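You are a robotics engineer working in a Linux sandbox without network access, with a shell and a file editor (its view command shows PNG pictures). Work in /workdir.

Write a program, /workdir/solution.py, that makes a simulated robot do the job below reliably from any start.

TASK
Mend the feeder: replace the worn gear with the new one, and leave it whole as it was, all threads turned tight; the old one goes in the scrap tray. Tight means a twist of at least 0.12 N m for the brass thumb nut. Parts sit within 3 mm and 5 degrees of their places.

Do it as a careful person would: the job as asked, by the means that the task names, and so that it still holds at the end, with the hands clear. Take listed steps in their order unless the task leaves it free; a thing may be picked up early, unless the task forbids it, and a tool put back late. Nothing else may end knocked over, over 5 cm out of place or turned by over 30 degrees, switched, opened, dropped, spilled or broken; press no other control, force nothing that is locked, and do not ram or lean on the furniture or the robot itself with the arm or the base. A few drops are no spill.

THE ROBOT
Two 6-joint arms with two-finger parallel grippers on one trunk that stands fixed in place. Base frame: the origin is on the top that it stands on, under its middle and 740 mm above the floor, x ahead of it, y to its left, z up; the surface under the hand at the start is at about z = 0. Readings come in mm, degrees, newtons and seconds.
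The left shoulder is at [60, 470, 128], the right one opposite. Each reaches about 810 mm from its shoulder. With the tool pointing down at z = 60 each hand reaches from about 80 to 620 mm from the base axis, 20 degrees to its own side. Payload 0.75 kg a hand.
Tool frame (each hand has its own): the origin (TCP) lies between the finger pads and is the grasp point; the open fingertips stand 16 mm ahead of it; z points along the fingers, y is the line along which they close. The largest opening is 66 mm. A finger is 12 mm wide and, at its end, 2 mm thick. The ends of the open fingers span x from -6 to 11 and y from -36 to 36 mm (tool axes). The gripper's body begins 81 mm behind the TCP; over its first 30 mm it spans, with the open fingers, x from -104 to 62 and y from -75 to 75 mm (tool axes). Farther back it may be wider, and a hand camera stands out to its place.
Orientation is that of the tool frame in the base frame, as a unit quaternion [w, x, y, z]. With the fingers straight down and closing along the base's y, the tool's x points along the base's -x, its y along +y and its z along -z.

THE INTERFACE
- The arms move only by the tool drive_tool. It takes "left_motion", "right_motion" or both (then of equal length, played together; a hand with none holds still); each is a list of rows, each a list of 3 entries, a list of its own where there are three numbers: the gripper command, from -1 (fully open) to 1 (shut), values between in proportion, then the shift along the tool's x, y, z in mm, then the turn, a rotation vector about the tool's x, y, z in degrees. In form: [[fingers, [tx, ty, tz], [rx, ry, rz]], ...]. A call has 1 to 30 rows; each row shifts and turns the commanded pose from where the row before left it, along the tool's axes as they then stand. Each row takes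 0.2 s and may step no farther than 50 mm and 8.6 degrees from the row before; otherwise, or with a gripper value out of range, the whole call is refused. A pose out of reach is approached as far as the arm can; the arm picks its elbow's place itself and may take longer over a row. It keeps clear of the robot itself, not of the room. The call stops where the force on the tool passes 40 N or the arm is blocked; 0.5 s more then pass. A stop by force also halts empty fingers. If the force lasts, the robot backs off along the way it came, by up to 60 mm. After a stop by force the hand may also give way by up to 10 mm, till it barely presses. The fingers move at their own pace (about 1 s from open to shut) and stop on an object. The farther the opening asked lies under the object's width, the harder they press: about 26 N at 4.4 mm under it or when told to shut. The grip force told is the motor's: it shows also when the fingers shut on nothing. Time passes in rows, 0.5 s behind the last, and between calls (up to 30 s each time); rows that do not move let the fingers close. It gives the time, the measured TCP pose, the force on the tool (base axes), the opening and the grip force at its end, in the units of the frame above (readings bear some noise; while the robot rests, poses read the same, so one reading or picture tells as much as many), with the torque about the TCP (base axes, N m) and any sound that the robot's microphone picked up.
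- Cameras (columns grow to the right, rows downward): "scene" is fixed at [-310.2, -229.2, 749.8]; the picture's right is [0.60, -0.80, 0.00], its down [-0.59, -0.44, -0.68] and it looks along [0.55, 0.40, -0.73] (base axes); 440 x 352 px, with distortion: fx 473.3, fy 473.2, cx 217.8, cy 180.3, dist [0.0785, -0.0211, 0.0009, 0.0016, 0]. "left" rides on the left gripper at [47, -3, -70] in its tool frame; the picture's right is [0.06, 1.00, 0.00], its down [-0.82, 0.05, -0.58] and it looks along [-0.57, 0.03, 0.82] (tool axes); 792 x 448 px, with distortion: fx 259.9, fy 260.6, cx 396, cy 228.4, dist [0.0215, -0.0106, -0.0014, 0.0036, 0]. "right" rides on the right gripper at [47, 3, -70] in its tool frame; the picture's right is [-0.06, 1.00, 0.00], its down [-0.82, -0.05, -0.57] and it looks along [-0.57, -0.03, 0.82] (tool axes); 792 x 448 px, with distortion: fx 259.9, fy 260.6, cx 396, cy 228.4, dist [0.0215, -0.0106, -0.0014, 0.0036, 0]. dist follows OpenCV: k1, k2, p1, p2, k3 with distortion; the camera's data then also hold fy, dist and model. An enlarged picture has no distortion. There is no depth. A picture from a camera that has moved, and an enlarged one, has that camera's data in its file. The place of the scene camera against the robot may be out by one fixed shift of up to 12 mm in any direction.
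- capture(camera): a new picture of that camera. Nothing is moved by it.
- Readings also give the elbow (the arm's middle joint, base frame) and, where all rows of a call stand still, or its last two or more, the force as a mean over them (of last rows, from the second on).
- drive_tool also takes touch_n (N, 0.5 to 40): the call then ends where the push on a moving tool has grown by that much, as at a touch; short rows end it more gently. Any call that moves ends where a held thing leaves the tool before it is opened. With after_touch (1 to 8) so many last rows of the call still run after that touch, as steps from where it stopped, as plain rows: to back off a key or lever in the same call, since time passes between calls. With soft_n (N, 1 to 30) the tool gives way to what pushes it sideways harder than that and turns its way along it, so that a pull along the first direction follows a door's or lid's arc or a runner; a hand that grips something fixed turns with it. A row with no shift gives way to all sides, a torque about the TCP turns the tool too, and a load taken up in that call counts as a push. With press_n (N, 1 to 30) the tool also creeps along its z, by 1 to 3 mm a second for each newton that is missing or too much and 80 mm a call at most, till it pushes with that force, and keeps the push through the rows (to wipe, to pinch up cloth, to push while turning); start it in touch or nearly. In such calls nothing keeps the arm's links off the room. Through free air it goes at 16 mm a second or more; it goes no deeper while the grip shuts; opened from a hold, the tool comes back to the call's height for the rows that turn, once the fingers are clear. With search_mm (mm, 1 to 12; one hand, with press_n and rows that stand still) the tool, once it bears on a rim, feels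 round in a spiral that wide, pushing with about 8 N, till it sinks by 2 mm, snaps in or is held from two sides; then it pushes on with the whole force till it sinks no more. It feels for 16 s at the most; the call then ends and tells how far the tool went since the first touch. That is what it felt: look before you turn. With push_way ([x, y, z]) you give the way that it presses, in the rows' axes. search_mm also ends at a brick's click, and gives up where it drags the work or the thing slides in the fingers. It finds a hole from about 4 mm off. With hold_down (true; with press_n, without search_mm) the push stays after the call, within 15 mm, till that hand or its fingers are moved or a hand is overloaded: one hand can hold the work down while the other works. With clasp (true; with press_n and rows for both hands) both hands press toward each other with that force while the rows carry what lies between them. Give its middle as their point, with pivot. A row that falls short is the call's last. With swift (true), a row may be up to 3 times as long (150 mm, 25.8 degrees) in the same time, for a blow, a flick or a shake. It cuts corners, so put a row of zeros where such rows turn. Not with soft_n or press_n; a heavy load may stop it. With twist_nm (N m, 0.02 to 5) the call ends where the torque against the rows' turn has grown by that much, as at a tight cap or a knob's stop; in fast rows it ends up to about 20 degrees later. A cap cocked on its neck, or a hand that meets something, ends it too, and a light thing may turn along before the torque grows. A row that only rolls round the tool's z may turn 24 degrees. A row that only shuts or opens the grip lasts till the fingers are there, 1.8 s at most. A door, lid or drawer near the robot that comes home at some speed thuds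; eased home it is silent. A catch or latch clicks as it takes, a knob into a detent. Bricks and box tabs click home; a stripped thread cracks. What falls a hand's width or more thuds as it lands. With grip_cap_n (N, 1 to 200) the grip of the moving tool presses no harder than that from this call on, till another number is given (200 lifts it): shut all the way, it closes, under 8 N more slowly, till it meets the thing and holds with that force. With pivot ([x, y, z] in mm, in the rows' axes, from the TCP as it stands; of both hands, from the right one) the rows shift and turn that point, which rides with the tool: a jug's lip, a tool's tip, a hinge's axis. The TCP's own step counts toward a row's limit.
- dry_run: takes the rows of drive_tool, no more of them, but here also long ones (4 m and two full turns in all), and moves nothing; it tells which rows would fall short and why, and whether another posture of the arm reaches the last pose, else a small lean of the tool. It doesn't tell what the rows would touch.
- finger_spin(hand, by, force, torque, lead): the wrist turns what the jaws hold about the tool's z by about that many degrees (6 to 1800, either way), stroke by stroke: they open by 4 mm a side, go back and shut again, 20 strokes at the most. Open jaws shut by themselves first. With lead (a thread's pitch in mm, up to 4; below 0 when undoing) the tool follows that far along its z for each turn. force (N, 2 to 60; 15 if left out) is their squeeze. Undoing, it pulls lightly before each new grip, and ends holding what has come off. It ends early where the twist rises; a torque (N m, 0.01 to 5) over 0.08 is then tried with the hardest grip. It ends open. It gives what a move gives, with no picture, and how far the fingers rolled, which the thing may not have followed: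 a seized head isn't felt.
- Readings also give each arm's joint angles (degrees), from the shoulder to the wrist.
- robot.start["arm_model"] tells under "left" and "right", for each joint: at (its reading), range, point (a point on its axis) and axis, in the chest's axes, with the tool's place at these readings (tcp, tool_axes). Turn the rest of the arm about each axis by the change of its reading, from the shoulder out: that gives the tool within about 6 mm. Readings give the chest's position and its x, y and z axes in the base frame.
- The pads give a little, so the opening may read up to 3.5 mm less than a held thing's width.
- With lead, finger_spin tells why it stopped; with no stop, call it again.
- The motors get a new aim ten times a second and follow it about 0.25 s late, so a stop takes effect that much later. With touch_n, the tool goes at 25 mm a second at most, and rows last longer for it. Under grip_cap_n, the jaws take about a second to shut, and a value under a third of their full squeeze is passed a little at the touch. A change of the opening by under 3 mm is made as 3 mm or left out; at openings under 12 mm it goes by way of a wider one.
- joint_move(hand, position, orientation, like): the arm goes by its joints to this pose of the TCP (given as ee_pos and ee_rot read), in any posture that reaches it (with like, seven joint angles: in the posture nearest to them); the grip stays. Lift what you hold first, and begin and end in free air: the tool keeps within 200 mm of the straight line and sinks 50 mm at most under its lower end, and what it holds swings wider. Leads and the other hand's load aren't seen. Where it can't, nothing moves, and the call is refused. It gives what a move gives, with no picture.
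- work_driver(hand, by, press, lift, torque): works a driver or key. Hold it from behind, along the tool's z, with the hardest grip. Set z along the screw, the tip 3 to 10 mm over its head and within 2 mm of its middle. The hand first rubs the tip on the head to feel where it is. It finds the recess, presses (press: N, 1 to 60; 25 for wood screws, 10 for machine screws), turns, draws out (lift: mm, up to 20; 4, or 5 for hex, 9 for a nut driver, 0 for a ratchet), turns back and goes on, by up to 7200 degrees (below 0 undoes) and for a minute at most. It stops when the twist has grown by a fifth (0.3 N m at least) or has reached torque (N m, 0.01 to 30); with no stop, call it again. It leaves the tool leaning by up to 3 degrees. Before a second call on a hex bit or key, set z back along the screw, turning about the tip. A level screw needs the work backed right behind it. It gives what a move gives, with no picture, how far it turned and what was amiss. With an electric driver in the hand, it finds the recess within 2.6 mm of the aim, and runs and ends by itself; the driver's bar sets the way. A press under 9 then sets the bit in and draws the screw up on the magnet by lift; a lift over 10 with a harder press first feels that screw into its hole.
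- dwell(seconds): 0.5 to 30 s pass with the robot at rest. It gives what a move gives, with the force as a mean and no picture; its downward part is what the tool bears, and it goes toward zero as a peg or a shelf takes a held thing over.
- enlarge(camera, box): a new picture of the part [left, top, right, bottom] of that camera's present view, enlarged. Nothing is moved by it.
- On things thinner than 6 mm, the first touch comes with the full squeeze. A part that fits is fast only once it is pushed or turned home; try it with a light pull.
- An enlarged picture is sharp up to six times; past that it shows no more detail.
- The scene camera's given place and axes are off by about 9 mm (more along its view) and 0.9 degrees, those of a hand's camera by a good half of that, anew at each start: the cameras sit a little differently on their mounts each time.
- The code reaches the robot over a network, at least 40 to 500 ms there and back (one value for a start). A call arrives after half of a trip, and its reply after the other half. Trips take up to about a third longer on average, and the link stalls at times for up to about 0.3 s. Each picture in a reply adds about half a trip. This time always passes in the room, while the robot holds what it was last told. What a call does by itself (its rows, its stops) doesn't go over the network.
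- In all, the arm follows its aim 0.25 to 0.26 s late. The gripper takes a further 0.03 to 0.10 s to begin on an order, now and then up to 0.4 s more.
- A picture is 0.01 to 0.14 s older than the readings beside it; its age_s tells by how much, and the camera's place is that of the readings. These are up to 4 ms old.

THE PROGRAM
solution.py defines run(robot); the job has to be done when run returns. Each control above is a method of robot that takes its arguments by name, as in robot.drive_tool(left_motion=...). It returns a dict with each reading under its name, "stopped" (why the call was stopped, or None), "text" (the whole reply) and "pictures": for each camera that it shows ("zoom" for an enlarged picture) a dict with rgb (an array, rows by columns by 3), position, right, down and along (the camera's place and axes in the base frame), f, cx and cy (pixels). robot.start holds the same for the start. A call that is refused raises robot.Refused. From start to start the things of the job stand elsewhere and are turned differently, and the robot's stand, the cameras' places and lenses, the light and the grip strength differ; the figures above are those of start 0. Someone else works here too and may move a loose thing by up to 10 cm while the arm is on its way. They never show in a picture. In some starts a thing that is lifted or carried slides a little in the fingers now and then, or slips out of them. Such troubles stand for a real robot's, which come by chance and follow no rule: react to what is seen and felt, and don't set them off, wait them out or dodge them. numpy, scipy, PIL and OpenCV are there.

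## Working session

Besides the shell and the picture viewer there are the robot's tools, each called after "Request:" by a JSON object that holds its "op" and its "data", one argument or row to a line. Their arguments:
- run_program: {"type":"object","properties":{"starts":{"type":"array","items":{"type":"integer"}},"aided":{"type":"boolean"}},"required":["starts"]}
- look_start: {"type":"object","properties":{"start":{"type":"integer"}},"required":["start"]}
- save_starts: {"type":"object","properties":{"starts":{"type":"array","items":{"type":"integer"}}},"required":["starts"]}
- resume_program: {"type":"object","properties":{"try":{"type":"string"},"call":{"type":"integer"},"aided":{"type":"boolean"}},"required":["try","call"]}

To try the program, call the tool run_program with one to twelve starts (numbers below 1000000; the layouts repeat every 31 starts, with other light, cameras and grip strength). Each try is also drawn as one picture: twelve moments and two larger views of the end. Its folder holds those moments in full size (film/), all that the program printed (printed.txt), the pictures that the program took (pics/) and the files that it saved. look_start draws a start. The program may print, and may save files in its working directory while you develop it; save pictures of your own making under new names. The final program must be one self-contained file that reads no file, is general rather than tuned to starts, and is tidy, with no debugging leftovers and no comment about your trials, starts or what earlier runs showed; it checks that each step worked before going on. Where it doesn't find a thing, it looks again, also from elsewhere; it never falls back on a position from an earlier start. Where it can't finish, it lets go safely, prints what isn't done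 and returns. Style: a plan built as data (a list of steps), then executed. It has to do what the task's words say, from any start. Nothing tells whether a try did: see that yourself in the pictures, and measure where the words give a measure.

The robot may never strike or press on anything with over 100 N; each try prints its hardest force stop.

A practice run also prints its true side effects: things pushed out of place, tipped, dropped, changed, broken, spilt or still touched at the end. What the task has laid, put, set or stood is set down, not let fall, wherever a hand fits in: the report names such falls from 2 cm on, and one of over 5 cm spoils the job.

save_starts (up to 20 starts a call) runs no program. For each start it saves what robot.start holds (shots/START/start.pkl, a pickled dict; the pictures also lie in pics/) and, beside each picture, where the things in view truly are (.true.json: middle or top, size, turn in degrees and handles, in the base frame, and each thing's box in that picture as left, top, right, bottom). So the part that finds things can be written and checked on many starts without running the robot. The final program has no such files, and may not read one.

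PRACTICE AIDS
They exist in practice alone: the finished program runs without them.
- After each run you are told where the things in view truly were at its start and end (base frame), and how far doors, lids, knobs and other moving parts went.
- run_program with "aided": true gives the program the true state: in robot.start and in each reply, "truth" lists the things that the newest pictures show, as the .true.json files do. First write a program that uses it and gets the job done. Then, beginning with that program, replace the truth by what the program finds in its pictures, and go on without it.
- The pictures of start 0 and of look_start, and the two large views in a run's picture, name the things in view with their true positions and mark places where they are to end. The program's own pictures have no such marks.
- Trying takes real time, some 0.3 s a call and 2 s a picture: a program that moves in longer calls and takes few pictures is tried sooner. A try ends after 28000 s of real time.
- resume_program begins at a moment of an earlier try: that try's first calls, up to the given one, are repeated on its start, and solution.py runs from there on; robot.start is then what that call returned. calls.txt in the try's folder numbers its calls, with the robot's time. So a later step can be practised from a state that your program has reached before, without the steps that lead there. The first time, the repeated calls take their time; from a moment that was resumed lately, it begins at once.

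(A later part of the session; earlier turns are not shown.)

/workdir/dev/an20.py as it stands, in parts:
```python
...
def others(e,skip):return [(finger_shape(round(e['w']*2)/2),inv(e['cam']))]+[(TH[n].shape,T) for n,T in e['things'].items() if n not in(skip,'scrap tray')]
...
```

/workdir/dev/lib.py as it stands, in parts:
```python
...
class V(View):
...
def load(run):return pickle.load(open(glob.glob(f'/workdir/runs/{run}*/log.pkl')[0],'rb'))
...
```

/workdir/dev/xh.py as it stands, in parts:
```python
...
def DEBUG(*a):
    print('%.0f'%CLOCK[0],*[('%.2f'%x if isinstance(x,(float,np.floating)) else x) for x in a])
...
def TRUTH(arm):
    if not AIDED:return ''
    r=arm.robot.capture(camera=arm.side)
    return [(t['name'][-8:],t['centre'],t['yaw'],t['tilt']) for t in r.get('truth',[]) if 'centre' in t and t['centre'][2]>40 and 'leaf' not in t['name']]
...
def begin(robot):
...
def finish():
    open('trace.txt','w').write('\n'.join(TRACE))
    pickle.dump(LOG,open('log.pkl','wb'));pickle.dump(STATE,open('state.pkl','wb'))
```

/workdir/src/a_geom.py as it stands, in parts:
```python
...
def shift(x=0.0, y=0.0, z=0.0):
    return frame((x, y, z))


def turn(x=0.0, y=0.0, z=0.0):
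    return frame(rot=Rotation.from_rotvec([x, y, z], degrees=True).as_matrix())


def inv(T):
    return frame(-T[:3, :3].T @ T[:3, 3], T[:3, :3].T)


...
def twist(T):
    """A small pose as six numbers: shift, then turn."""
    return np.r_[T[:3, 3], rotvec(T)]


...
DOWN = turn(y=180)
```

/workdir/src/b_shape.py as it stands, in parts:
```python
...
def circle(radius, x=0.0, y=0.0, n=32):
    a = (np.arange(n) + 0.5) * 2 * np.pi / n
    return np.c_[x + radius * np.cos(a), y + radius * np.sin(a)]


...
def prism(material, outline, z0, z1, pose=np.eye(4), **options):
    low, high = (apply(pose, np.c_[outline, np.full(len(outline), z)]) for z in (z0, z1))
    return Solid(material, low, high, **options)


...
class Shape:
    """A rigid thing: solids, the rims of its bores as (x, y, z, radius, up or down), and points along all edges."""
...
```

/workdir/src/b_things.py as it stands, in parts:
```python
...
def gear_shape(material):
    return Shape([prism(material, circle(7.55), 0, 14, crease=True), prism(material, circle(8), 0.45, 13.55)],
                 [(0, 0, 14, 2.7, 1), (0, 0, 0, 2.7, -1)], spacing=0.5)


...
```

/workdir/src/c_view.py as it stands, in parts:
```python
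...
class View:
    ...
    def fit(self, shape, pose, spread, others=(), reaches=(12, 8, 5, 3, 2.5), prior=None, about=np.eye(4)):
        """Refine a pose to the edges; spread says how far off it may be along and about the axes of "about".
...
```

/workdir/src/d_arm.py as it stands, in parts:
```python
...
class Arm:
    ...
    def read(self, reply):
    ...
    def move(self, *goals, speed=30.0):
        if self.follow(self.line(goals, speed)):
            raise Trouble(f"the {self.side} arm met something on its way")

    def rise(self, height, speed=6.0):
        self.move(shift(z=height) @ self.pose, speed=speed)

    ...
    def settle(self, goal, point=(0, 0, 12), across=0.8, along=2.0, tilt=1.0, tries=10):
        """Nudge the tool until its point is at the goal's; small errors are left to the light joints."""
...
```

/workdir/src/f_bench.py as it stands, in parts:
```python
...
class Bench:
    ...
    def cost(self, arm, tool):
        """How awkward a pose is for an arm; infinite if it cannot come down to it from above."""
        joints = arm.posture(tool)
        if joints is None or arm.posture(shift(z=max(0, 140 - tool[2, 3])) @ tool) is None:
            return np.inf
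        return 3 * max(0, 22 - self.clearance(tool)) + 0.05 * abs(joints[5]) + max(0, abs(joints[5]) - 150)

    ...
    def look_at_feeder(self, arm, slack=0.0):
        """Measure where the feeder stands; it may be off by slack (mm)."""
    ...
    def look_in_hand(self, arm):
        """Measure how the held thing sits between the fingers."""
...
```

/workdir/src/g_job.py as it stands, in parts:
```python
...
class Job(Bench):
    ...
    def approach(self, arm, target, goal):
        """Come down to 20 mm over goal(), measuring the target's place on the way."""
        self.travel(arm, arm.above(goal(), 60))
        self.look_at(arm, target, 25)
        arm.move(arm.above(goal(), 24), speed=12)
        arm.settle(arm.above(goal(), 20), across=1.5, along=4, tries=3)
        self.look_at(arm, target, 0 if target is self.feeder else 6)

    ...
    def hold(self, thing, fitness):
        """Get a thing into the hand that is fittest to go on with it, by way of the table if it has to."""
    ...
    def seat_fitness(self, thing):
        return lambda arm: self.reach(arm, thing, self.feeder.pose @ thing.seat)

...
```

```bash
cd /workdir; cat src/g_job.py dev/xh.py dev/x5.py dev/show.py dev/lib.py dev/an16.py dev/build.py
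```

```text
# ---------------------------------------------------------------- the steps of the job

THREAD = 5.5                        # turns, and mm, from a nut's seat to the end of its thread
NUT_OPENING = 29.5


class Job(Bench):

    def survey(self):
        """Calibrate both arms and find the feeder, the tray, the new gear and the bare parts of the table."""
        for arm in self.arms:
            self.unfold(arm)
        for arm in self.arms:
            for yaw in (0, -60, 60, 120):
                self.travel(arm, shift(150, 170 * arm.sign, OVERVIEW) @ turn(z=yaw * arm.sign) @ DOWN)
                if calibrate_camera(arm):
                    break
            else:
                raise Trouble(f"the {arm.side} camera does not show the fingers")
            arm.measure_friction()
        self.find(self.feeder)
        self.main = self.nearest_arm(self.feeder.pose)
        for arm in sorted(self.arms, key=lambda arm: arm is not self.main):
            if self.watch(arm, self.feeder.centre[:3, 3], 130):
                self.look_at_feeder(arm, 25)
        self.find(self.tray, fresh=False)
        self.find(self.things["new gear"], fresh=False)
        self.redraw_chart(self.shots)

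    # ---- handling

    def approach(self, arm, target, goal):
        """Come down to 20 mm over goal(), measuring the target's place on the way."""
        self.travel(arm, arm.above(goal(), 60))
        self.look_at(arm, target, 25)
        arm.move(arm.above(goal(), 24), speed=12)
        arm.settle(arm.above(goal(), 20), across=1.5, along=4, tries=3)
        self.look_at(arm, target, 0 if target is self.feeder else 6)

    def grips(self, thing, pose):
        """The ways to hold a thing that stands at this pose, in its own frame."""
        free = thing.shape is NUT or (not thing.period and pose[2, 3] < 30)
        pads = shift(x=0 if thing.shape is NUT else -2)
        return [thing.grip @ turn(z=spin) @ pads for spin in range(0, 360, 30 if free else 180)]

    def reach(self, arm, thing, pose):
        return min(self.cost(arm, pose @ grip) for grip in self.grips(thing, pose))

    def take(self, arm, thing):
        """Grip a thing where it stands and lift it clear."""
        def awkward(grip):
            later = self.cost(arm, self.feeder.pose @ thing.seat @ grip) if thing.period == 360 else 0
            return self.cost(arm, thing.pose @ grip) + min(later, 300)

        seated = thing.on is self.feeder
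        grip = min(self.grips(thing, thing.pose), key=awkward)
        goal = lambda: (thing.pose if seated else level(thing.pose, thing.pose[2, 3])) @ grip
        arm.grip(NUT_OPENING if thing.shape is NUT else thing.pinch + (12 if seated else 18))
        self.approach(arm, thing.on or thing, goal)
        arm.settle(shift(z=17) @ goal(), across=1.2, along=4, tries=4)
        arm.move(goal(), speed=4)
        miss = arm.settle(goal(), across=1.0)
        DEBUG("  take", thing.name, miss, arm.push)
        if norm(miss[:2]) > 2.5 or abs(miss[2]) > 4:
            raise Trouble(f"the fingers do not get round the {thing.name}")
        arm.grip(0)
        if abs(arm.opening - thing.pinch) > 2.5:
            raise Trouble(f"the fingers missed the {thing.name}")
        held = inv(grip) if thing.period else inv(thing.grip @ frame(grip[:3, :3].T @ (grip - thing.grip)[:3, 3]))
        off = (inv(arm.pose) @ goal())[:3, 3]
        thing.on, thing.local, arm.held = arm, shift(off[0], 0, off[2]) @ held, thing
        arm.rise(thing.peg + 8 if seated else 12, speed=3)
        arm.move(arm.above(arm.pose, 20), speed=8)
        if not self.look_in_hand(arm):
            raise Trouble(f"the {thing.name} does not sit well in the fingers")

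    def let_go(self, arm, on, opening):
        """Open the fingers, draw them off and see that the thing stays."""
        thing = arm.held
        arm.ease()
        thing.put(on, thing.pose)
        arm.grip(opening)
        arm.rise(22, speed=5)
        if on:
            self.look_at_feeder(arm)
        self.look_at(arm, thing, 5)

    def set_down(self, arm, pose):
        """Stand the held thing on what is at this pose."""
        thing = arm.held
        self.look_in_hand(arm)
        goal = pose @ inv(thing.local)
        arm.move(shift(z=12) @ goal, speed=10)
        arm.settle(shift(z=8) @ goal, across=3, along=4, tries=2)
        if not arm.lower(goal[2, 3] - 15):
            raise Trouble(f"nothing bears the {thing.name}")
        DEBUG("  down", thing.name, thing.pose[:3, 3])
        self.let_go(arm, None, thing.pinch + 16)

    def park(self, arm, arms):
        """Stand the held thing on a bare part of the table."""
        thing = arm.held
        pose = self.free_place(thing, arms)
        self.travel(arm, arm.above(pose @ inv(thing.local), 60))
        self.set_down(arm, pose)

    def hold(self, thing, fitness):
        """Get a thing into the hand that is fittest to go on with it, by way of the table if it has to."""
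        for _ in range(3):
            able = [arm for arm in self.arms if np.isfinite(fitness(arm))]
            if not able:
                raise Trouble(f"no arm reaches the place for the {thing.name}")
            if thing.on not in self.arms:
                costs = {arm: self.reach(arm, thing, thing.pose) + min(fitness(arm), 1000) for arm in self.arms}
                arm = min(costs, key=lambda arm: costs[arm] + 0.2 * norm(thing.pose[:2, 3] - arm.shoulder[:2]))
                if not np.isfinite(costs[arm]):
                    raise Trouble(f"no arm reaches the {thing.name}")
                self.take(arm, thing)
            if thing.on in able:
                return thing.on
            self.park(thing.on, [thing.on, able[0]])
        raise Trouble(f"the {thing.name} cannot be handed over")

    def seat_fitness(self, thing):
        return lambda arm: self.reach(arm, thing, self.feeder.pose @ thing.seat)

    def set_aside(self, thing):
        if thing.on is not None:
            arm = self.hold(thing, self.seat_fitness(thing))
            self.park(arm, [arm])

    def scrap(self, thing):
        floor = lambda: level(self.tray.pose, 4)
        arm = self.hold(thing, lambda arm: self.reach(arm, thing, floor()))
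        spin = min(range(0, 360, 30), key=lambda spin: self.cost(arm, floor() @ turn(z=spin) @ inv(thing.local)))
        self.travel(arm, arm.above(floor() @ turn(z=spin) @ inv(thing.local), 130))
        self.look_at(arm, self.tray, 25)
        arm.move(shift(z=45) @ floor() @ turn(z=spin) @ inv(thing.local), speed=20)
        self.set_down(arm, floor() @ turn(z=spin))
        if np.abs((inv(self.tray.pose) @ thing.centre)[:3, 3] / [45, 35, 20]).max() > 1:
            raise Trouble(f"the {thing.name} is not in the tray")

    def slide_on(self, arm, spin):
        """Lower the held part over its peg. Returns when it has sunk as far as it goes without turning."""
        thing = arm.held
        seat = lambda: self.feeder.pose @ thing.seat @ turn(z=spin)
        goal = lambda height: seat() @ shift(z=height) @ inv(thing.local)
        rest = THREAD if thing.shape is NUT else 0.0
        self.approach(arm, self.feeder, lambda: goal(thing.peg))
        for _ in range(8):
            self.look_in_hand(arm)
            bore = thing.local[:3, 3]
            arm.move(goal(thing.peg + 5), speed=4)
            for _ in range(4):
                arm.settle(goal(thing.peg + 3.5), bore, across=0.4, along=1.8, tilt=0.7)
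                self.look_at_feeder(arm)
                off = twist(inv(seat()) @ thing.pose)
                DEBUG("  aim", off)
                if norm(off[:2]) < 0.55 and off[2] < thing.peg + 6:
                    break
            arm.lower(goal(rest - 5)[2, 3])
            self.look_at_feeder(arm)
            self.look_in_hand(arm)
            off = twist(inv(seat()) @ thing.pose)
            DEBUG("  landed", off, arm.push, TRUTH(arm))
            if off[2] < rest + 2.5 and norm(off[:2]) < 1.2:
                return
            arm.rise(thing.peg + 6 - off[2], speed=3)
        raise Trouble(f"the {thing.name} does not go onto its peg")

    def fit(self, thing):
        arm = self.hold(thing, self.seat_fitness(thing))
        spin = min(range(0, 360, thing.period or 180),
                   key=lambda spin: self.cost(arm, self.feeder.pose @ thing.seat @ turn(z=spin) @ inv(thing.local)))
        self.slide_on(arm, spin)
        self.let_go(arm, self.feeder, thing.pinch + 12)
        off = twist(inv(thing.seat @ turn(z=spin)) @ thing.local)
        DEBUG("  seated", off)
        if norm(off[:3]) > 2.5 or norm(off[3:5]) > 4:
            raise Trouble(f"the {thing.name} does not sit in its place")
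        thing.local = thing.seat

    # ---- the nuts

    def sector(self, arm, nut):
        """The widest turn of the hand round a stud, as the headings at its anticlockwise and clockwise ends."""
        stud = (self.feeder.pose @ nut.seat)[:3, 3]
        natural = np.degrees(np.arctan2(*(stud - arm.shoulder)[1::-1]))
        best = run = []
        for yaw in natural + np.arange(-150, 151, 10):
            tool = shift(*stud) @ turn(z=yaw) @ nut.grip
            x, y, _ = apply(tool, HAND).T
            run = run + [yaw] if np.hypot(x, y).min() > min(40, norm(stud[:2]) - 82) else []
            best = max(best, run, key=len)
        return best[-1], best[0]

    def wrench_pose(self, nut, yaw):
        """The hand on a nut, with the fingertips high enough to pass the cover's knob."""
        lift = max(0, 2.5 - (nut.local - nut.seat)[2, 3])
        return shift(*nut.pose[:3, 3]) @ shift(z=lift) @ turn(z=yaw) @ nut.grip

    def reach_nut(self, arm, nut, yaw):
        """Bring the open fingers round a nut on its stud."""
        arm.grip(NUT_OPENING)
        self.approach(arm, self.feeder, lambda: self.wrench_pose(nut, yaw))
        arm.settle(shift(z=15) @ self.wrench_pose(nut, yaw), across=1.2, along=4, tries=4)
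        arm.move(self.wrench_pose(nut, yaw), speed=4)

    def grip_nut(self, arm, nut, yaw, force=FULL_GRIP):
        self.look_at_feeder(arm)
        if apart(arm.pose, self.wrench_pose(nut, yaw)) > 6:
            raise Trouble(f"the fingers have left the {nut.name}")
        miss = arm.settle(self.wrench_pose(nut, yaw), across=0.9, along=1.5, tilt=0.8)
        arm.grip(0, force)
        DEBUG("  grip", miss, arm.opening, nut.local[2, 3])
        if abs(arm.opening - nut.pinch) > 2.5:
            raise Trouble(f"the fingers missed the {nut.name}")

    def turn_back(self, arm, nut, degrees):
        """Let go of a nut and roll the wrist back for the next stroke."""
        arm.grip(NUT_OPENING)
        while (inv(self.feeder.pose) @ arm.pose)[2, 3] - FINGERTIP < 94:
            arm.rise(2)
        arm.roll(degrees)

    def screwed(self, nut, degrees):
        """Reckon where the thread has taken a nut after a clockwise turn."""
        nut.local = nut.seat @ shift(z=np.clip(nut.local[2, 3] - nut.seat[2, 3] - degrees / 360, 0, THREAD))

    def measure_nut(self, arm, nut):
        """Draw the fingers off a nut and see how high over its seat it is."""
        arm.rise(16, speed=5)
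        self.look_at_feeder(arm)
        self.look_at(arm, nut, 4)
        off = (inv(nut.seat) @ nut.local)[:3, 3]
        DEBUG("  nut at", off, TRUTH(arm))
        nut.local = nut.seat @ shift(z=np.clip(off[2], 0, THREAD))
        return off[2]

    def unscrew(self, nut):
        """Turn a nut until it lies loose on the end of its stud."""
        arm = self.main
        last, first = self.sector(arm, nut)
        self.reach_nut(arm, nut, first)
        for _ in range(int(np.ceil((THREAD + 0.8) * 360 / (last - first)))):
            self.grip_nut(arm, nut, first)
            arm.roll(first - last)
            self.screwed(nut, first - last)
            self.turn_back(arm, nut, last - first)
        if self.measure_nut(arm, nut) < THREAD - 1.5:
            raise Trouble(f"the {nut.name} has not come up its thread")
        nut.local = nut.seat @ shift(z=THREAD)

    def start_nut(self, nut):
        """Set a nut on its stud and give it a first turn."""
        arm = self.hold(nut, lambda arm: 0 if arm is self.main else np.inf)
        first, last = self.sector(arm, nut)
        self.slide_on(arm, first - heading(self.feeder.pose))
        arm.roll(first - last, 12)
        DEBUG("  started", arm.push, TRUTH(arm))
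        nut.on, nut.local = self.feeder, nut.seat @ shift(z=THREAD)
        arm.ease()
        self.turn_back(arm, nut, last - first)

    def screw_down(self, nut):
        arm = self.main
        first, last = self.sector(arm, nut)
        for _ in range(int(np.ceil(4 * 360 / (first - last)))):
            self.grip_nut(arm, nut, first)
            arm.roll(first - last)
            DEBUG("  stroke", arm.torque, arm.push, TRUTH(arm))
            self.screwed(nut, first - last)
            self.turn_back(arm, nut, last - first)
        self.measure_nut(arm, nut)

    def withdraw(self):
        for arm in self.arms:
            self.go_home(arm)


PLAN = [
    (Job.survey,),
    (Job.unscrew, "first nut"), (Job.set_aside, "first nut"),
    (Job.unscrew, "second nut"), (Job.set_aside, "second nut"),
    (Job.set_aside, "cover"),
    (Job.set_aside, "lever"),
    (Job.scrap, "worn gear"),
    (Job.fit, "new gear"),
    (Job.fit, "lever"),
    (Job.fit, "cover"),
    (Job.start_nut, "first nut"), (Job.screw_down, "first nut"),
    (Job.start_nut, "second nut"), (Job.screw_down, "second nut"),
    (Job.withdraw,),
]
import pickle,time,traceback,os,glob
np.set_printoptions(precision=2,suppress=True,linewidth=200)
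LOG=[];TRACE=[];STATE={};CLOCK=[0]
def DEBUG(*a):
    print('%.0f'%CLOCK[0],*[('%.2f'%x if isinstance(x,(float,np.floating)) else x) for x in a])
def KEEP(shot,thing,seen):
    a=shot.arm
    LOG.append(dict(tag=thing.name if thing else 'overview',t=CLOCK[0],h=a.side,rgb=cv2.imencode('.jpg',shot.view.rgb,[1,96])[1],f=shot.view.f,c=shot.view.centre,cam=a.camera,pose=a.pose,w=a.opening,T=seen,
        things={t.name:inv(a.eye)@t.pose for t in JOB.placed()},held=a.held.name if a.held else None))
    return '#%d'%(len(LOG)-1)
def TRUTH(arm):
    if not AIDED:return ''
    r=arm.robot.capture(camera=arm.side)
    return [(t['name'][-8:],t['centre'],t['yaw'],t['tilt']) for t in r.get('truth',[]) if 'centre' in t and t['centre'][2]>40 and 'leaf' not in t['name']]
class Spy:
    def __init__(s,r):s.r=r;s.start=r.start;s.n=0;s.last=None
    def __getattr__(s,k):
        def f(**kw):
            r=getattr(s.r,k)(**kw);s.n+=1
            if 'clock' in r:
                CLOCK[0]=r['clock'];s.last=r
                for h in('left','right'):
                    if h+'_motion' in kw:
                        a=JOB.arms[h=='right'];m=kw[h+'_motion']
                        TRACE.append('%d t%.1f %s n%d g%.2f %s p%s q%s F%s T%s w%.1f/%.0f %s'%(s.n,r['clock'],h[0],len(m),m[0][0],np.sum([x[1]+x[2] for x in m],0).round(1).tolist(),r[h+'_ee_pos'],np.array(r[h+'_joint angles'])[JOINTS].tolist(),r[h+'_force'],r[h+'_wrist_torque'],r[h+'_grip_width'],r[h+'_grip_force'],r['stopped'] or ''))
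                extra=[l for l in r['text'].split('\n') if not l.startswith(('left_','right_','chest','clock','left joints','right joints')) and l.strip()]
                if extra and k!='capture':DEBUG('    TEXT',' | '.join(extra)[:300])
            return r
        return f
def snapshot(job):
    who=lambda o:None if o is None else o.side if isinstance(o,Arm) else o.name
    return dict(arms=[{k:(who(v) if k=='held' else v) for k,v in vars(a).items() if k not in('robot','lens')} for a in job.arms],
        things={n:(who(t.on),t.local) for n,t in job.things.items()},bare=job.chart.bare.copy(),main=who(getattr(job,'main',None)))
def restore(job,st):
    who=lambda n:None if n is None else job.things.get(n) or job.arms[n=='right']
    for a,d in zip(job.arms,st['arms']):vars(a).update(d);a.held=who(a.held)
    for n,(on,l) in st['things'].items():job.things[n].on=who(on);job.things[n].local=l
    job.chart.bare=st['bare'];job.main=who(st['main'])
def begin(robot):
    global JOB,AIDED
    AIDED='truth' in robot.start;spy=Spy(robot);first=0;CLOCK[0]=robot.start['clock']
    if robot.start['clock']>1:
        best=None
        for f in glob.glob('/workdir/runs/*/state.pkl'):
            S=pickle.load(open(f,'rb'))
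            for i,st in S['steps'].items():
                d=abs(st['clock']-robot.start['clock'])+np.abs(np.array(st['q'])-np.r_[robot.start['left_joint angles'],robot.start['right_joint angles']]).max()
                if best is None or d<best[0]:best=(d,S,i,f)
        d,S,first,f=best;print('resume',f,first,d);spy.start=S['start'];JOB=Job(spy);restore(JOB,S['steps'][first]['job'])
        for a in JOB.arms:a.read(robot.start)
    else:JOB=Job(spy)
    STATE.update(start={k:v for k,v in spy.start.items() if k!='truth'},steps={})
    return spy,JOB,first
def mark(spy,job,i):
    r=spy.dwell(seconds=0.5)
    STATE['steps'][i]=dict(clock=r['clock'],q=np.r_[r['left_joint angles'],r['right_joint angles']],job=pickle.loads(pickle.dumps(snapshot(job))))
    DEBUG('== step',i,PLAN[i][0].__name__,PLAN[i][1:],'call',spy.n)
def finish():
    open('trace.txt','w').write('\n'.join(TRACE))
    pickle.dump(LOG,open('log.pkl','wb'));pickle.dump(STATE,open('state.pkl','wb'))
def run(robot):
  spy,job,first=begin(robot)
  try:
    for i,(action,*names) in list(enumerate(PLAN))[first:]:
        mark(spy,job,i);action(job,*[job.things[n] for n in names])
  except Exception:
    print(traceback.format_exc()[-700:])
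  finally:finish()
from lib import *
# usage: show.py run idx... [-h height] [-c cols] [-p] (plain) [-f] (full)
args=sys.argv[2:];h=380;cols=3;plain='-p' in args;full='-f' in args;args=[a for a in args if a not in('-p','-f')]
if '-h' in args:i=args.index('-h');h=int(args[i+1]);del args[i:i+2]
if '-c' in args:i=args.index('-c');cols=int(args[i+1]);del args[i:i+2]
L=load(sys.argv[1]);TH={t.name:t for t in make_things()};ims=[]
for i in args:
    e=L[int(i)];v=V(e)
    if e['T'] is None or plain:im=(255*(v.rgb/255.)**0.75).astype(np.uint8)[:,:,::-1].copy()
    else:
        hide=[(finger_shape(round(e['w'])),inv(e['cam']))]+[(TH[n].shape,T) for n,T in e['things'].items() if n not in(e['tag'],'scrap tray')]
        im=draw(v,[(TH[e['tag']].shape,e['T'])],hide=hide,crop=not full)
    im=cv2.resize(im,(im.shape[1]*h//im.shape[0],h),interpolation=cv2.INTER_AREA);cv2.putText(im,'#%s %s t%.0f'%(i,e['tag'],e['t']),(4,16),0,.55,(0,255,255),1);ims.append(im)
mont(ims,'/workdir/tmp/m.png',cols,h)
import glob,pickle,sys,json,time
sys.path.insert(0,'/workdir/dev')
for f in sorted(glob.glob('/workdir/src/[a-z]_*.py')): exec(compile(open(f).read(),f,'exec'))
from mont import mont
np.set_printoptions(precision=2,suppress=True,linewidth=200)
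def draw(v,things,scale=2,gamma=0.7,hide=(),crop=True):
    im=(255*(v.rgb/255.)**gamma).astype(np.uint8)[:,:,::-1]
    im=cv2.resize(im,None,fx=scale,fy=scale,interpolation=cv2.INTER_CUBIC);allp=[]
    for i,(s,T) in enumerate(things):
        p,n,st,w,k=v.outline(s,T,[t for j,t in enumerate(things) if j!=i]+list(hide))
        if len(p)==0:continue
        px=v.project(apply(T,p));o,c=v.find_edges(px,n,st,2.5);allp.append(px)
        for q,oo,cc in zip(px,o,c):
            col=(0,255,0) if cc>.3 and abs(oo)<1.5 else (255,0,255)
            cv2.circle(im,tuple(np.round(((q+.5)*scale-.5)*4).astype(int)),4,col,-1,cv2.LINE_AA,2)
    if crop and allp:
        a=np.vstack(allp);lo=np.maximum(0,(a.min(0)-25)*scale).astype(int);hi=((a.max(0)+25)*scale).astype(int)
        im=im[lo[1]:hi[1],lo[0]:hi[0]]
    return im
def ortho(v,T,z,ext=(-60,60,-50,50),s=8):
    xs=np.arange(ext[0],ext[1],1/s);ys=np.arange(ext[3],ext[2],-1/s)
    X,Y=np.meshgrid(xs,ys);px=v.project(apply(T,np.stack([X,Y,X*0+z],-1))).astype(np.float32)
    im=cv2.remap(v.rgb,px[...,0],px[...,1],cv2.INTER_CUBIC)
    im=(255*(im/255.)**0.7).astype(np.uint8)[:,:,::-1].copy()
    for x in range(int(np.ceil(ext[0]/5))*5,ext[1],5):
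        for y in range(int(np.ceil(ext[2]/5))*5,ext[3],5):
            cv2.circle(im,(int((x-ext[0])*s),int((ext[3]-y)*s)),1 if (x%10 or y%10) else 2,(255,0,255),-1)
        if x%10==0:cv2.putText(im,str(x),(int((x-ext[0])*s)-8,12),0,.4,(0,255,255),1)
    for y in range(int(np.ceil(ext[2]/10))*10,ext[3],10):cv2.putText(im,str(y),(0,int((ext[3]-y)*s)+4),0,.4,(0,255,255),1)
    return im
class V(View):
    def __init__(s,e):
        s.rgb=cv2.imdecode(e['rgb'],1);s.coarse={};s.f=e['f'];s.centre=e['c'];s.size=np.array(s.rgb.shape[1::-1]);s.smooth=cv2.GaussianBlur(s.rgb.astype(np.float32),(0,0),0.9)
def load(run):return pickle.load(open(glob.glob(f'/workdir/runs/{run}*/log.pkl')[0],'rb'))
def sheet(ims,cols,h,out='/workdir/tmp/m.png'):
    fs=[]
    for i,im in enumerate(ims):cv2.imwrite(f'/workdir/tmp/d{i}.png',im);fs.append(f'/workdir/tmp/d{i}.png')
    mont(fs,out,cols,h)
from lib import *
def truth(s):
    d={}
    for f in glob.glob(f'/workdir/shots/{s}/pics/*.true.json'):
        j=json.load(open(f));j=j if isinstance(j,list) else j.get('things',j)
        for t in j:d.setdefault(t['name'],t)
    return d
if __name__=='__main__':
  print(truth(0)['feeder leaflet']);print(truth(0)['scrap tray'])
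  for s in range(31):
    d=truth(s);g=lambda n:(np.array(d[n].get('centre',d[n].get('top')))[:2].round().astype(int).tolist(),int(d[n].get('yaw',0))) if n in d else None
    f=d['filament feeder'];F=shift(*f['centre'][:2])@turn(z=f['yaw']);st=apply(F,[[35,0,0],[-35,0,0]])[:,:2]
    l=d.get('feeder leaflet');ld=None
    if l:
        L=shift(*l['centre'][:2])@turn(z=l['yaw']);ld=np.abs(apply(inv(L),np.c_[st,[0,0]])[:,1]).min().round()
    print(s,'F',g('filament feeder'),'mast',np.linalg.norm(st,axis=1).min().round(),'leaf',ld,g('feeder leaflet'),'gear',g('new gear'),'tray',g('scrap tray'),'board',g('spares board'),'reach',[int(np.linalg.norm(st-[60,y],axis=1).max()) for y in(470,-470)])
import glob,sys
parts=sorted(glob.glob('/workdir/src/*.py'))
s=''.join(open(f).read() for f in parts)
for extra in sys.argv[1:]:s+='\n\n'+open(extra).read()
open('/workdir/solution.py','w').write(s)
```

```bash
cd /workdir; ls runs | tail -8; grep -n "== step" runs/020_start*/printed.txt; awk '/== step 8/{f=1} f' runs/020_start7/printed.txt | cut -c1-260 | head -120
```

```text
017_start29
017_start7
017_start9
018_start1
018_start7
019_start7
020_start1
020_start7
runs/020_start1/printed.txt:1:1 == step 0 survey () call 1
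runs/020_start1/printed.txt:32:132 == step 1 unscrew ('first nut',) call 56
runs/020_start1/printed.txt:62:244 == step 2 set_aside ('first nut',) call 137
runs/020_start1/printed.txt:76:279 == step 3 unscrew ('second nut',) call 164
runs/020_start1/printed.txt:98:390 == step 4 set_aside ('second nut',) call 236
runs/020_start1/printed.txt:112:429 == step 5 set_aside ('cover',) call 265
runs/020_start1/printed.txt:126:465 == step 6 set_aside ('lever',) call 292
runs/020_start1/printed.txt:139:500 == step 7 scrap ('worn gear',) call 317
runs/020_start1/printed.txt:154:537 == step 8 fit ('new gear',) call 347
runs/020_start7/printed.txt:1:1 == step 0 survey () call 1
runs/020_start7/printed.txt:27:89 == step 1 unscrew ('first nut',) call 47
runs/020_start7/printed.txt:53:202 == step 2 set_aside ('first nut',) call 133
runs/020_start7/printed.txt:68:239 == step 3 unscrew ('second nut',) call 163
runs/020_start7/printed.txt:90:341 == step 4 set_aside ('second nut',) call 234
runs/020_start7/printed.txt:104:370 == step 5 set_aside ('cover',) call 258
runs/020_start7/printed.txt:118:398 == step 6 set_aside ('lever',) call 283
runs/020_start7/printed.txt:131:429 == step 7 scrap ('worn gear',) call 308
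runs/020_start7/printed.txt:147:467 == step 8 fit ('new gear',) call 339
467 == step 8 fit ('new gear',) call 339
475   new gear 25 0.85 [ 2.85 -0.49  5.74  0.47  0.47  0.12] at [ 134.63 -175.89    6.67] #63
477   new gear 6 0.72 [-0.26  0.19  1.24  0.25  0.18 -0.01] at [ 134.39 -175.68    7.92] #64
481   take new gear [ 0.53  0.78  0.38  0.7  -0.13  0.21] -4.10
485   in hand new gear 0.76 [-0.26 -0.01 -0.35 -0.01  1.68 -0.  ] #65
488   feeder 25 0.90 [ 0.01 -0.09 -0.05 -0.04 -0.01  0.04] at [145.35 -10.63   0.28] #66
490   feeder 0 0.93 [-0.04 -0.95  0.19 -0.2   0.04 -0.08] at [146.45 -11.91   0.19] #67
490   in hand new gear 0.75 [-1.19 -0.17  1.42  0.02 -2.94 -0.  ] #68
502   feeder 0.00 0.91 [ 0.18  0.13  0.11  0.04 -0.1  -0.03] at [145.26 -11.88   0.12] #69
502   aim [ 0.2   0.33 17.93 -0.19 -0.31 -0.07]
503     lower [147.06 -12.54  95.63] 1.60
504     lower [146.97 -13.01  93.2 ] 3.20
504     lower [146.99 -12.91  91.2 ] 6.70
505     lower [147.71 -12.29  90.12] 4.70
506     lower [148.33 -12.06  86.51] 4.20
507     lower [148.47 -11.95  82.31] 3.10
508     lower [148.3  -12.12  78.59] 4.40
508     lower [148.21 -12.31  77.09] 12.00
509     lower [148.32 -11.98  77.1 ] 15.60
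509   feeder 0.00 0.91 [-0.37 -0.34  0.03 -0.09 -0.04 -0.05] at [145.95 -12.62   0.03] #70
509   in hand new gear 0.92 [ 0.25  0.06 -0.22  0.02  0.81  0.  ] #71
509   landed [ 0.06  1.89 -3.2  -0.62 -0.08 -0.21] 15.60 [('t feeder', [146.0, -16.0, 46.0], 102.0, 0), ('new gear', [146.0, -16.0, 65.0], 113.0, 0)]
512   in hand new gear 0.71 [-0.28  0.01  0.3  -0.03 -1.08 -0.  ] #72
515   feeder 0.00 0.90 [ 0.6   0.15 -0.01  0.08 -0.05  0.14] at [145.3  -12.4   -0.01] #73
515   aim [ 0.35 -0.09 18.16  0.31  0.12 -0.33]
516     lower [145.31 -13.51  97.95] 3.80
517     lower [145.52 -12.91  96.97] 4.00
518     lower [145.64 -12.38  94.88] 4.70
518     lower [145.75 -11.69  92.47] 3.90
519     lower [145.77 -12.15  91.07] 8.90
520     lower [145.87 -11.86  91.09] 12.40
520   feeder 0.00 0.89 [-0.2   0.16 -0.    0.11  0.09 -0.05] at [145.65 -12.83  -0.  ] #74
520   in hand new gear 0.71 [-0.02 -0.    0.04 -0.01 -0.04 -0.  ] #75
520   landed [-0.8   0.04 10.46  0.38  0.46 -0.31] 12.40 [('t feeder', [146.0, -16.0, 46.0], 102.0, 0), ('new gear', [144.0, -16.0, 79.0], 113.0, 1)]
522   in hand new gear 0.69 [ 0.01  0.02 -0.04 -0.   -0.04 -0.  ] #76
529   feeder 0.00 0.91 [ 0.01 -0.1  -0.26 -0.09 -0.04 -0.08] at [146.14 -12.17  -0.26] #77
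529   aim [ 0.07 -0.22 17.36 -0.28 -0.06  0.27]
530     lower [146.28 -12.38  96.32] 3.50
530     lower [145.69 -12.68  93.93] 2.90
532     lower [145.7  -12.76  91.52] 3.20
532     lower [145.81 -12.46  91.23] 11.90
532   feeder 0.00 0.94 [-0.04 -0.14  0.13 -0.05  0.04 -0.02] at [145.95 -12.53   0.13] #78
532   in hand new gear 0.68 [-0.03 -0.02  0.07  0.03  0.    0.  ] #79
532   landed [ 0.08 -0.51 10.44 -0.25 -0.01  0.29] 11.90 [('t feeder', [146.0, -16.0, 46.0], 102.0, 0), ('new gear', [144.0, -17.0, 79.0], 114.0, 1)]
534   in hand new gear 0.69 [ 0.02  0.01 -0.05  0.   -0.02  0.  ] #80
538   feeder 0.00 0.90 [ 0.1   0.32 -0.    0.11 -0.04  0.07] at [145.33 -12.36  -0.  ] #81
538   aim [ 0.26 -0.08 17.3   0.27  0.31 -0.02]
539     lower [146.77 -12.35  96.9 ] 3.10
540     lower [146.98 -11.83  95.  ] 4.10
541     lower [146.9  -12.41  92.61] 4.40
542     lower [147.63 -12.49  90.51] 4.90
542     lower [148.59 -12.44  86.92] 4.60
543     lower [148.41 -12.33  82.72] 3.80
544     lower [148.44 -12.48  79.49] 3.70
545     lower [148.44 -12.29  77.1 ] 10.40
546     lower [148.44 -12.2   77.  ] 13.80
546   feeder 0.00 0.91 [-0.12 -0.35 -0.06 -0.16 -0.03 -0.08] at [146.24 -12.47  -0.06] #82
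546   in hand new gear 0.89 [ 0.29  0.01 -0.37  0.1   1.07  0.  ] #83
546   landed [ 0.09  1.75 -3.19 -0.52  0.57 -0.54] 13.80 [('t feeder', [146.0, -16.0, 46.0], 102.0, 0), ('new gear', [146.0, -16.0, 65.0], 113.0, 0)]
548   in hand new gear 0.70 [-0.21  0.01  0.19  0.   -1.   -0.  ] #84
550   feeder 0.00 0.89 [ 0.08  0.27 -0.03  0.17  0.02  0.08] at [145.27 -12.83  -0.03] #85
550   aim [ 0.17 -0.31 17.28  0.22  0.3  -0.36]
551     lower [146.08 -12.49  96.92] 3.10
552     lower [146.1  -12.74  94.82] 4.00
553     lower [146.31 -12.33  92.22] 3.60
554     lower [146.13 -12.25  91.22] 9.40
554   feeder 0.00 0.89 [ 0.08  0.02  0.18  0.04  0.01 -0.04] at [145.99 -12.42   0.18] #86
554   in hand new gear 0.70 [-0.07 -0.02  0.13  0.04 -0.06  0.  ] #87
554   landed [-0.25 -0.16 10.47  0.41  0.51 -0.36] 9.40 [('t feeder', [146.0, -16.0, 46.0], 102.0, 0), ('new gear', [144.0, -16.0, 79.0], 113.0, 1)]
556   in hand new gear 0.70 [ 0.03  0.01 -0.09 -0.03 -0.05 -0.  ] #88
563   feeder 0.00 0.91 [-0.13 -0.31  0.08 -0.17  0.03  0.01] at [146.57 -12.31   0.08] #89
563   aim [-0.22  0.02 18.34 -0.16 -0.15 -0.19]
564     lower [145.78 -11.59  97.46] 3.40
565     lower [145.59 -12.06  95.45] 3.20
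566     lower [145.51 -12.34  93.25] 4.60
567     lower [145.72 -12.33  90.84] 7.00
568     lower [145.73 -12.14  90.85] 13.50
568   feeder 0.00 0.92 [-0.21 -0.01 -0.18 -0.03  0.02 -0.01] at [145.8  -12.57  -0.18] #90
568   in hand new gear 0.67 [-0.05 -0.03  0.12  0.03  0.01  0.  ] #91
568   landed [-0.39 -0.39 10.43 -0.2   0.12 -0.26] 13.50 [('t feeder', [146.0, -16.0, 46.0], 102.0, 0), ('new gear', [144.0, -16.0, 79.0], 113.0, 1)]
570   in hand new gear 0.70 [ 0.02  0.02 -0.05 -0.03 -0.01 -0.  ] #92
572   feeder 0.00 0.91 [ 0.18  0.23 -0.05  0.07 -0.02 -0.02] at [145.38 -12.43  -0.05] #93
572   aim [ 0.37 -0.06 18.12 -0.11 -0.09 -0.02]
573     lower [146.62 -13.29  95.73] 3.50
574     lower [146.36 -14.18  91.52] 2.90
574     lower [146.48 -14.07  91.24] 13.00
574   feeder 0.00 0.90 [-0.04  0.21  0.2   0.13  0.03  0.03] at [145.55 -12.55   0.2 ] #94
574   in hand new gear 0.69 [-0.02 -0.01  0.04  0.05 -0.01  0.  ] #95
574   landed [ 1.7   0.16 10.44  0.62  0.29 -0.13] 13.00 [('t feeder', [146.0, -16.0, 46.0], 102.0, 0), ('new gear', [145.0, -18.0, 79.0], 113.0, 0)]
576   in hand new gear 0.69 [0.01 0.01 0.   0.02 0.01 0.  ] #96
588     settle 10  [ 0.97  0.08 -0.39  0.18 -0.11 -0.18]
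588   feeder 0.00 0.91 [ 0.04  0.15 -0.29 -0.03 -0.03  0.08] at [145.96 -12.22  -0.29] #97
588   aim [-0.17 -0.78 18.27 -0.18 -0.18  0.1 ]
594   feeder 0.00 0.93 [ 0.06 -0.24  0.03 -0.08  0.   -0.1 ] at [146.14 -12.31   0.03] #98
594   aim [ 0.24 -0.26 18.31 -0.22 -0.32  0.08]
595     lower [145.81 -11.9   96.52] 3.80
595     lower [146.32 -11.47  93.5 ] 4.10
596     lower [146.24 -11.46  91.3 ] 8.40
597     lower [146.34 -11.06  91.31] 15.10
597   feeder 0.00 0.90 [-0.09 -0.24  0.28 -0.02  0.03 -0.05] at [146.   -12.45   0.28] #99
597   in hand new gear 0.71 [ 0.01 -0.02 -0.03  0.02 -0.    0.  ] #100
597   landed [-1.09  0.26 10.47 -0.11 -0.09  0.09] 15.10 [('t feeder', [146.0, -16.0, 46.0], 102.0, 0), ('new gear', [144.0, -15.0, 79.0], 113.0, 1)]
Traceback (most recent call last):
  File "solution.py", line 1500, in run
    mark(spy,job,i);action(job,*[job.things[n] for n in names])
                    ~~~~~~^^^^^^^^^^^^^^^^^^^^^^^^^^^^^^^^^^^^^
  File "solution.py", line 1312, in fit
    self.slide_on(arm, spin)
    ~~~~~~~~~~~~~^^^^^^^^^^^
  File "solution.py", line 1306, in slide_on
    raise Trouble(f"the {thing.name} does not go onto its peg")
<run_path>.Trouble: the new gear does not go onto its peg
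```

View /workdir/start0/pics/000_scene.png

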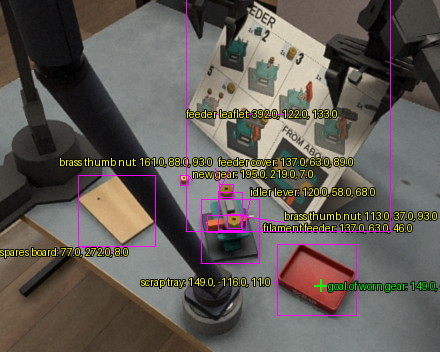

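```bash
cd /workdir/dev; cat an20.py; python3 show.py 020_start7 70 71 75 79 -p -c 2 -h 420
```

```text
from lib import *
TH={t.name:t for t in make_things()}
def others(e,skip):return [(finger_shape(round(e['w']*2)/2),inv(e['cam']))]+[(TH[n].shape,T) for n,T in e['things'].items() if n not in(skip,'scrap tray')]
if __name__=='__main__':
 for run in('020_start7','020_start1'):
  L=load(run)
  for i,e in enumerate(L):
    if e['tag']=='new gear' and e['held']:
        v=V(e);T=e['T'];pads=inv(e['cam']@T)@shift(z=12)
        T2,sh,C=v.fit(TH['new gear'].shape,T,[2,.4,2,.7,3,.7],others(e,'new gear'),(20,12,8,5,3,2.5),about=pads)
        print(run,i,'%.2f'%sh,'tool',twist(e['cam']@T2@DOWN)[:5],'feeder',twist(inv(e['things']['feeder']@shift(z=58))@T2)[:3])
```

View /workdir/tmp/m.png

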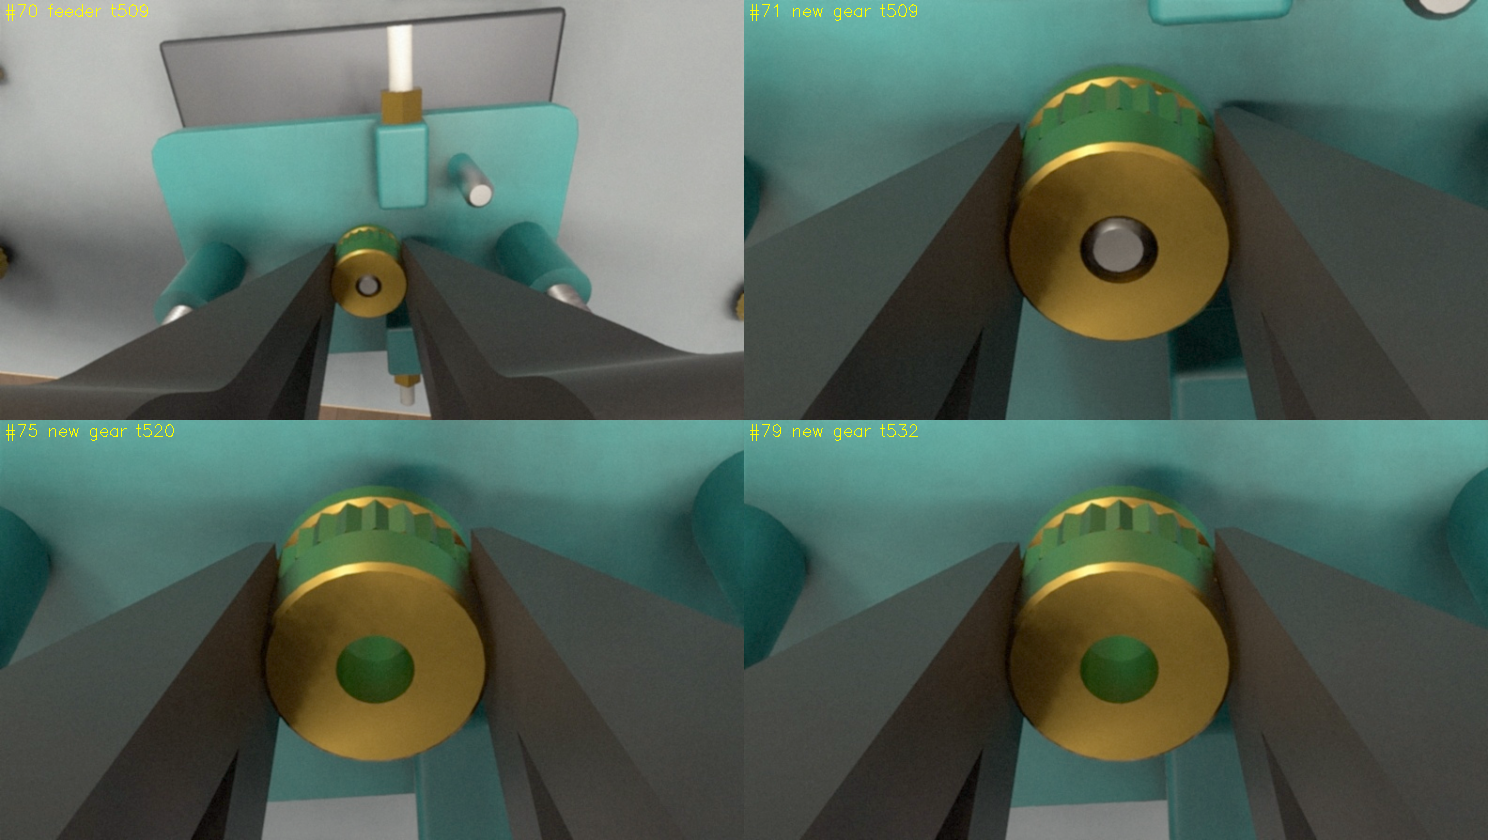

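```bash
cd /workdir/dev; cat > an21.py <<'E'
from an20 import *
for r in (7.6,7.7,7.8):
  S=Shape([prism('brass', circle(r), 0, 14, crease=True)],[(0, 0, 14, 2.7, 1), (0, 0, 0, 2.7, -1)], spacing=0.5)
  print('r',r)
  for run in('020_start7','020_start1'):
    L=load(run)
    txt=open(glob.glob(f'/workdir/runs/{run}/printed.txt')[0]).read().split('\n')
    ids=[int(txt[k-1].split('#')[-1]) for k,l in enumerate(txt) if 'landed' in l]
    for i in ids[:5]:
        e=L[i];v=V(e);T=e['T'];pads=inv(e['cam']@T)@shift(z=12)
        T2,sh,C=v.fit(S,T,[2,.4,2,.7,3,.7],others(e,'new gear'),(20,12,8,5,3,2.5),about=pads)
        T2,sh,C=v.fit(S,T2,[2,.4,2,.7,3,.7],others(e,'new gear'),(8,5,3,2.5),about=pads)
        print(run,i,'%.2f'%sh,'tool',twist(e['cam']@T2@DOWN)[:5],'feeder',twist(inv(e['things']['feeder']@shift(z=58))@T2)[:3])
E
python3 an21.py; grep landed ../runs/020_start1/printed.txt | cut -c1-200
```

```text
r 7.6
020_start7 71 0.71 tool [ 2.2   0.01 18.79 -0.93 -0.99] feeder [ 0.08 -0.02  0.33]
020_start7 75 0.67 tool [ 1.77  0.01 19.08 -1.63 -1.77] feeder [ 0.9   1.89 14.05]
020_start7 79 0.69 tool [ 1.74  0.   19.1  -1.74 -1.85] feeder [ 0.03  2.39 14.06]
020_start7 83 0.72 tool [ 2.25 -0.01 18.68 -0.72 -1.19] feeder [-0.02  0.19  0.42]
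020_start7 87 0.68 tool [ 1.78 -0.   18.98 -1.64 -1.98] feeder [ 0.35  2.09 14.1 ]
020_start1 74 0.71 tool [ 0.86  0.04 17.51 -0.02  0.04] feeder [0.02 1.03 0.2 ]
020_start1 78 0.63 tool [ 0.52  0.15 18.36  0.51  0.46] feeder [-0.05  1.53  0.97]
020_start1 83 0.67 tool [ 1.66  0.05 17.09  3.09  3.66] feeder [-0.25  0.29  0.56]
020_start1 87 0.53 tool [ 0.3   0.15 18.65  1.93  1.85] feeder [ 2.24 -1.06 13.03]
020_start1 91 0.61 tool [ 2.06 -0.02 16.72  4.08  4.79] feeder [-0.03 -0.01  1.06]
r 7.7
020_start7 71 0.69 tool [ 1.86 -0.05 19.52 -0.41 -0.68] feeder [ 0.02 -0.34 -0.41]
020_start7 75 0.67 tool [ 1.34 -0.01 19.87 -1.49 -1.51] feeder [ 0.89  1.48 13.26]
020_start7 79 0.70 tool [ 1.28 -0.02 19.93 -1.55 -1.61] feeder [ 0.01  1.96 13.22]
020_start7 83 0.75 tool [ 1.93 -0.04 19.4  -0.28 -0.72] feeder [-0.04 -0.11 -0.31]
020_start7 87 0.69 tool [ 1.28 -0.03 19.86 -1.51 -1.82] feeder [ 0.33  1.61 13.21]
020_start1 74 0.68 tool [ 0.99  0.02 17.86  1.4   1.21] feeder [ 0.03  0.91 -0.15]
020_start1 78 0.57 tool [ 0.39  0.19 18.81  1.06  0.82] feeder [-0.09  1.72  0.54]
020_start1 83 0.67 tool [ 1.49  0.06 17.61  3.77  4.04] feeder [-0.25  0.51  0.05]
020_start1 87 0.52 tool [ 0.07  0.3  19.04  1.9   2.1 ] feeder [ 2.1  -0.81 12.64]
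020_start1 91 0.64 tool [ 1.47  0.11 17.65  3.88  4.75] feeder [-0.14  0.7   0.21]
r 7.8
020_start7 71 0.86 tool [ 1.43 -0.04 20.34 -0.31 -0.32] feeder [ 0.03 -0.76 -1.24]
020_start7 75 0.70 tool [ 0.81 -0.06 20.75 -1.44 -1.51] feeder [ 0.84  0.96 12.36]
020_start7 79 0.67 tool [ 0.8  -0.06 20.79 -1.42 -1.47] feeder [-0.03  1.51 12.35]
020_start7 83 0.86 tool [ 1.45 -0.06 20.29 -0.17 -0.47] feeder [-0.05 -0.58 -1.2 ]
020_start7 87 0.69 tool [ 0.81 -0.09 20.69 -1.28 -1.72] feeder [ 0.28  1.16 12.37]
020_start1 74 0.84 tool [ 0.6   0.06 18.62  1.7   1.28] feeder [-0.01  1.33 -0.9 ]
020_start1 78 0.59 tool [ 0.73  0.24 18.86  1.87  2.48] feeder [-0.13  1.38  0.45]
020_start1 83 0.79 tool [ 1.04  0.11 18.39  3.93  4.01] feeder [-0.31  1.02 -0.68]
020_start1 87 0.52 tool [-0.26  0.36 19.67  2.09  2.28] feeder [ 2.06 -0.45 12.03]
020_start1 91 0.77 tool [ 1.1   0.18 18.42  4.16  4.94] feeder [-0.2   1.18 -0.5 ]
591   landed [-0.14  1.88 -2.06 -0.65  0.16  0.12] 13.90 [('t feeder', [128.0, -20.0, 46.0], -106.0, 0), ('new gear', [128.0, -20.0, 65.0], -16.0, 0)]
607   landed [-0.1   2.45 -0.57  4.81 -1.02  0.32] 9.00 [('t feeder', [128.0, -20.0, 46.0], -106.0, 0), ('new gear', [128.0, -20.0, 66.0], -16.0, 4)]
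633   landed [-0.48  1.93 -2.06 -0.02  0.39  0.44] 11.10 [('t feeder', [128.0, -20.0, 46.0], -106.0, 0), ('new gear', [128.0, -19.0, 65.0], -16.0, 0)]
648   landed [ 2.12  0.11 11.28  0.15 -1.37 -0.35] 11.70 [('t feeder', [128.0, -20.0, 46.0], -106.0, 0), ('new gear', [125.0, -21.0, 79.0], -16.0, 2)]
660   landed [-0.15  1.56 -1.23  1.08 -0.85  0.24] 10.50 [('t feeder', [128.0, -20.0, 46.0], -106.0, 0), ('new gear', [128.0, -19.0, 65.0], -16.0, 2)]
694   landed [ 3.31  1.15 12.7   0.1  -1.02 -0.16] 9.10 [('t feeder', [128.0, -19.0, 46.0], -106.0, 0), ('new gear', [127.0, -22.0, 79.0], -16.0, 2)]
710   landed [ 4.24  0.42 12.79  0.37 -1.39  0.03] 7.80 [('t feeder', [128.0, -19.0, 46.0], -106.0, 0), ('new gear', [126.0, -23.0, 79.0], -16.0, 3)]
724   landed [-0.13  1.76 -1.45  1.22 -1.13 -0.02] 13.90 [('t feeder', [128.0, -19.0, 46.0], -106.0, 0), ('new gear', [128.0, -19.0, 65.0], -16.0, 2)]
```

```bash
cd /workdir; python3 - <<'E'
import re
p='src/b_things.py';s=open(p).read()
s=s.replace('''    return Shape([prism(material, circle(7.55), 0, 14, crease=True), prism(material, circle(8), 0.45, 13.55)],
                 [(0, 0, 14, 2.7, 1), (0, 0, 0, 2.7, -1)], spacing=0.5)''','''    return Shape([prism(material, circle(7.65), 0, 14, crease=True)],
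                 [(0, 0, 14, 2.7, 1), (0, 0, 0, 2.7, -1)], spacing=0.5)''')
open(p,'w').write(s)
E
cat > dev/x6.py <<'E'
def run(robot):
  spy,job,first=begin(robot)
  try:
    thing=job.things['new gear'];arm=job.hold(thing,job.seat_fitness(thing))
    spin=min((0,180),key=lambda spin: job.cost(arm, job.feeder.pose @ thing.seat @ turn(z=spin) @ inv(thing.local)))
    seat = lambda: job.feeder.pose @ thing.seat @ turn(z=spin)
    goal = lambda height: seat() @ shift(z=height) @ inv(thing.local)
    job.approach(arm, job.feeder, lambda: goal(thing.peg))
    for (dx,dy,mm,N) in ((2,0,4,8),(0,2.5,4,8),(-2,-1,4,4),(0,-3,4,4),(2,2,3,12),(0,0,4,6)):
        job.look_in_hand(arm);bore = thing.local[:3, 3]
        arm.move(shift(dx,dy)@goal(thing.peg + 5), speed=4)
        arm.settle(shift(dx,dy)@goal(thing.peg + 3.5), bore, across=0.6, along=1.8, tilt=0.7,tries=5)
        job.look_at_feeder(arm);DEBUG('aim',dx,dy,twist(inv(seat())@thing.pose))
        r=spy.drive_tool(**{arm.side+'_motion':[[1,[0,0,0],[0,0,0]]]*3},press_n=N,search_mm=mm)
        arm.read(r);arm.aim=arm.joints.copy();arm.slack=np.zeros(6)
        DEBUG('stopped',r['stopped'],r[arm.side+'_force'])
        job.look_at_feeder(arm);job.look_in_hand(arm)
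        off=twist(inv(seat())@thing.pose);DEBUG('landed',off,arm.push,TRUTH(arm))
        arm.rise(thing.peg + 8 - off[2], speed=3);DEBUG('risen',twist(inv(seat())@thing.pose))
  except Exception:
    print(traceback.format_exc()[-700:])
  finally:finish()
E
python3 dev/build.py dev/xh.py dev/x6.py
```

```text
(no output)
```

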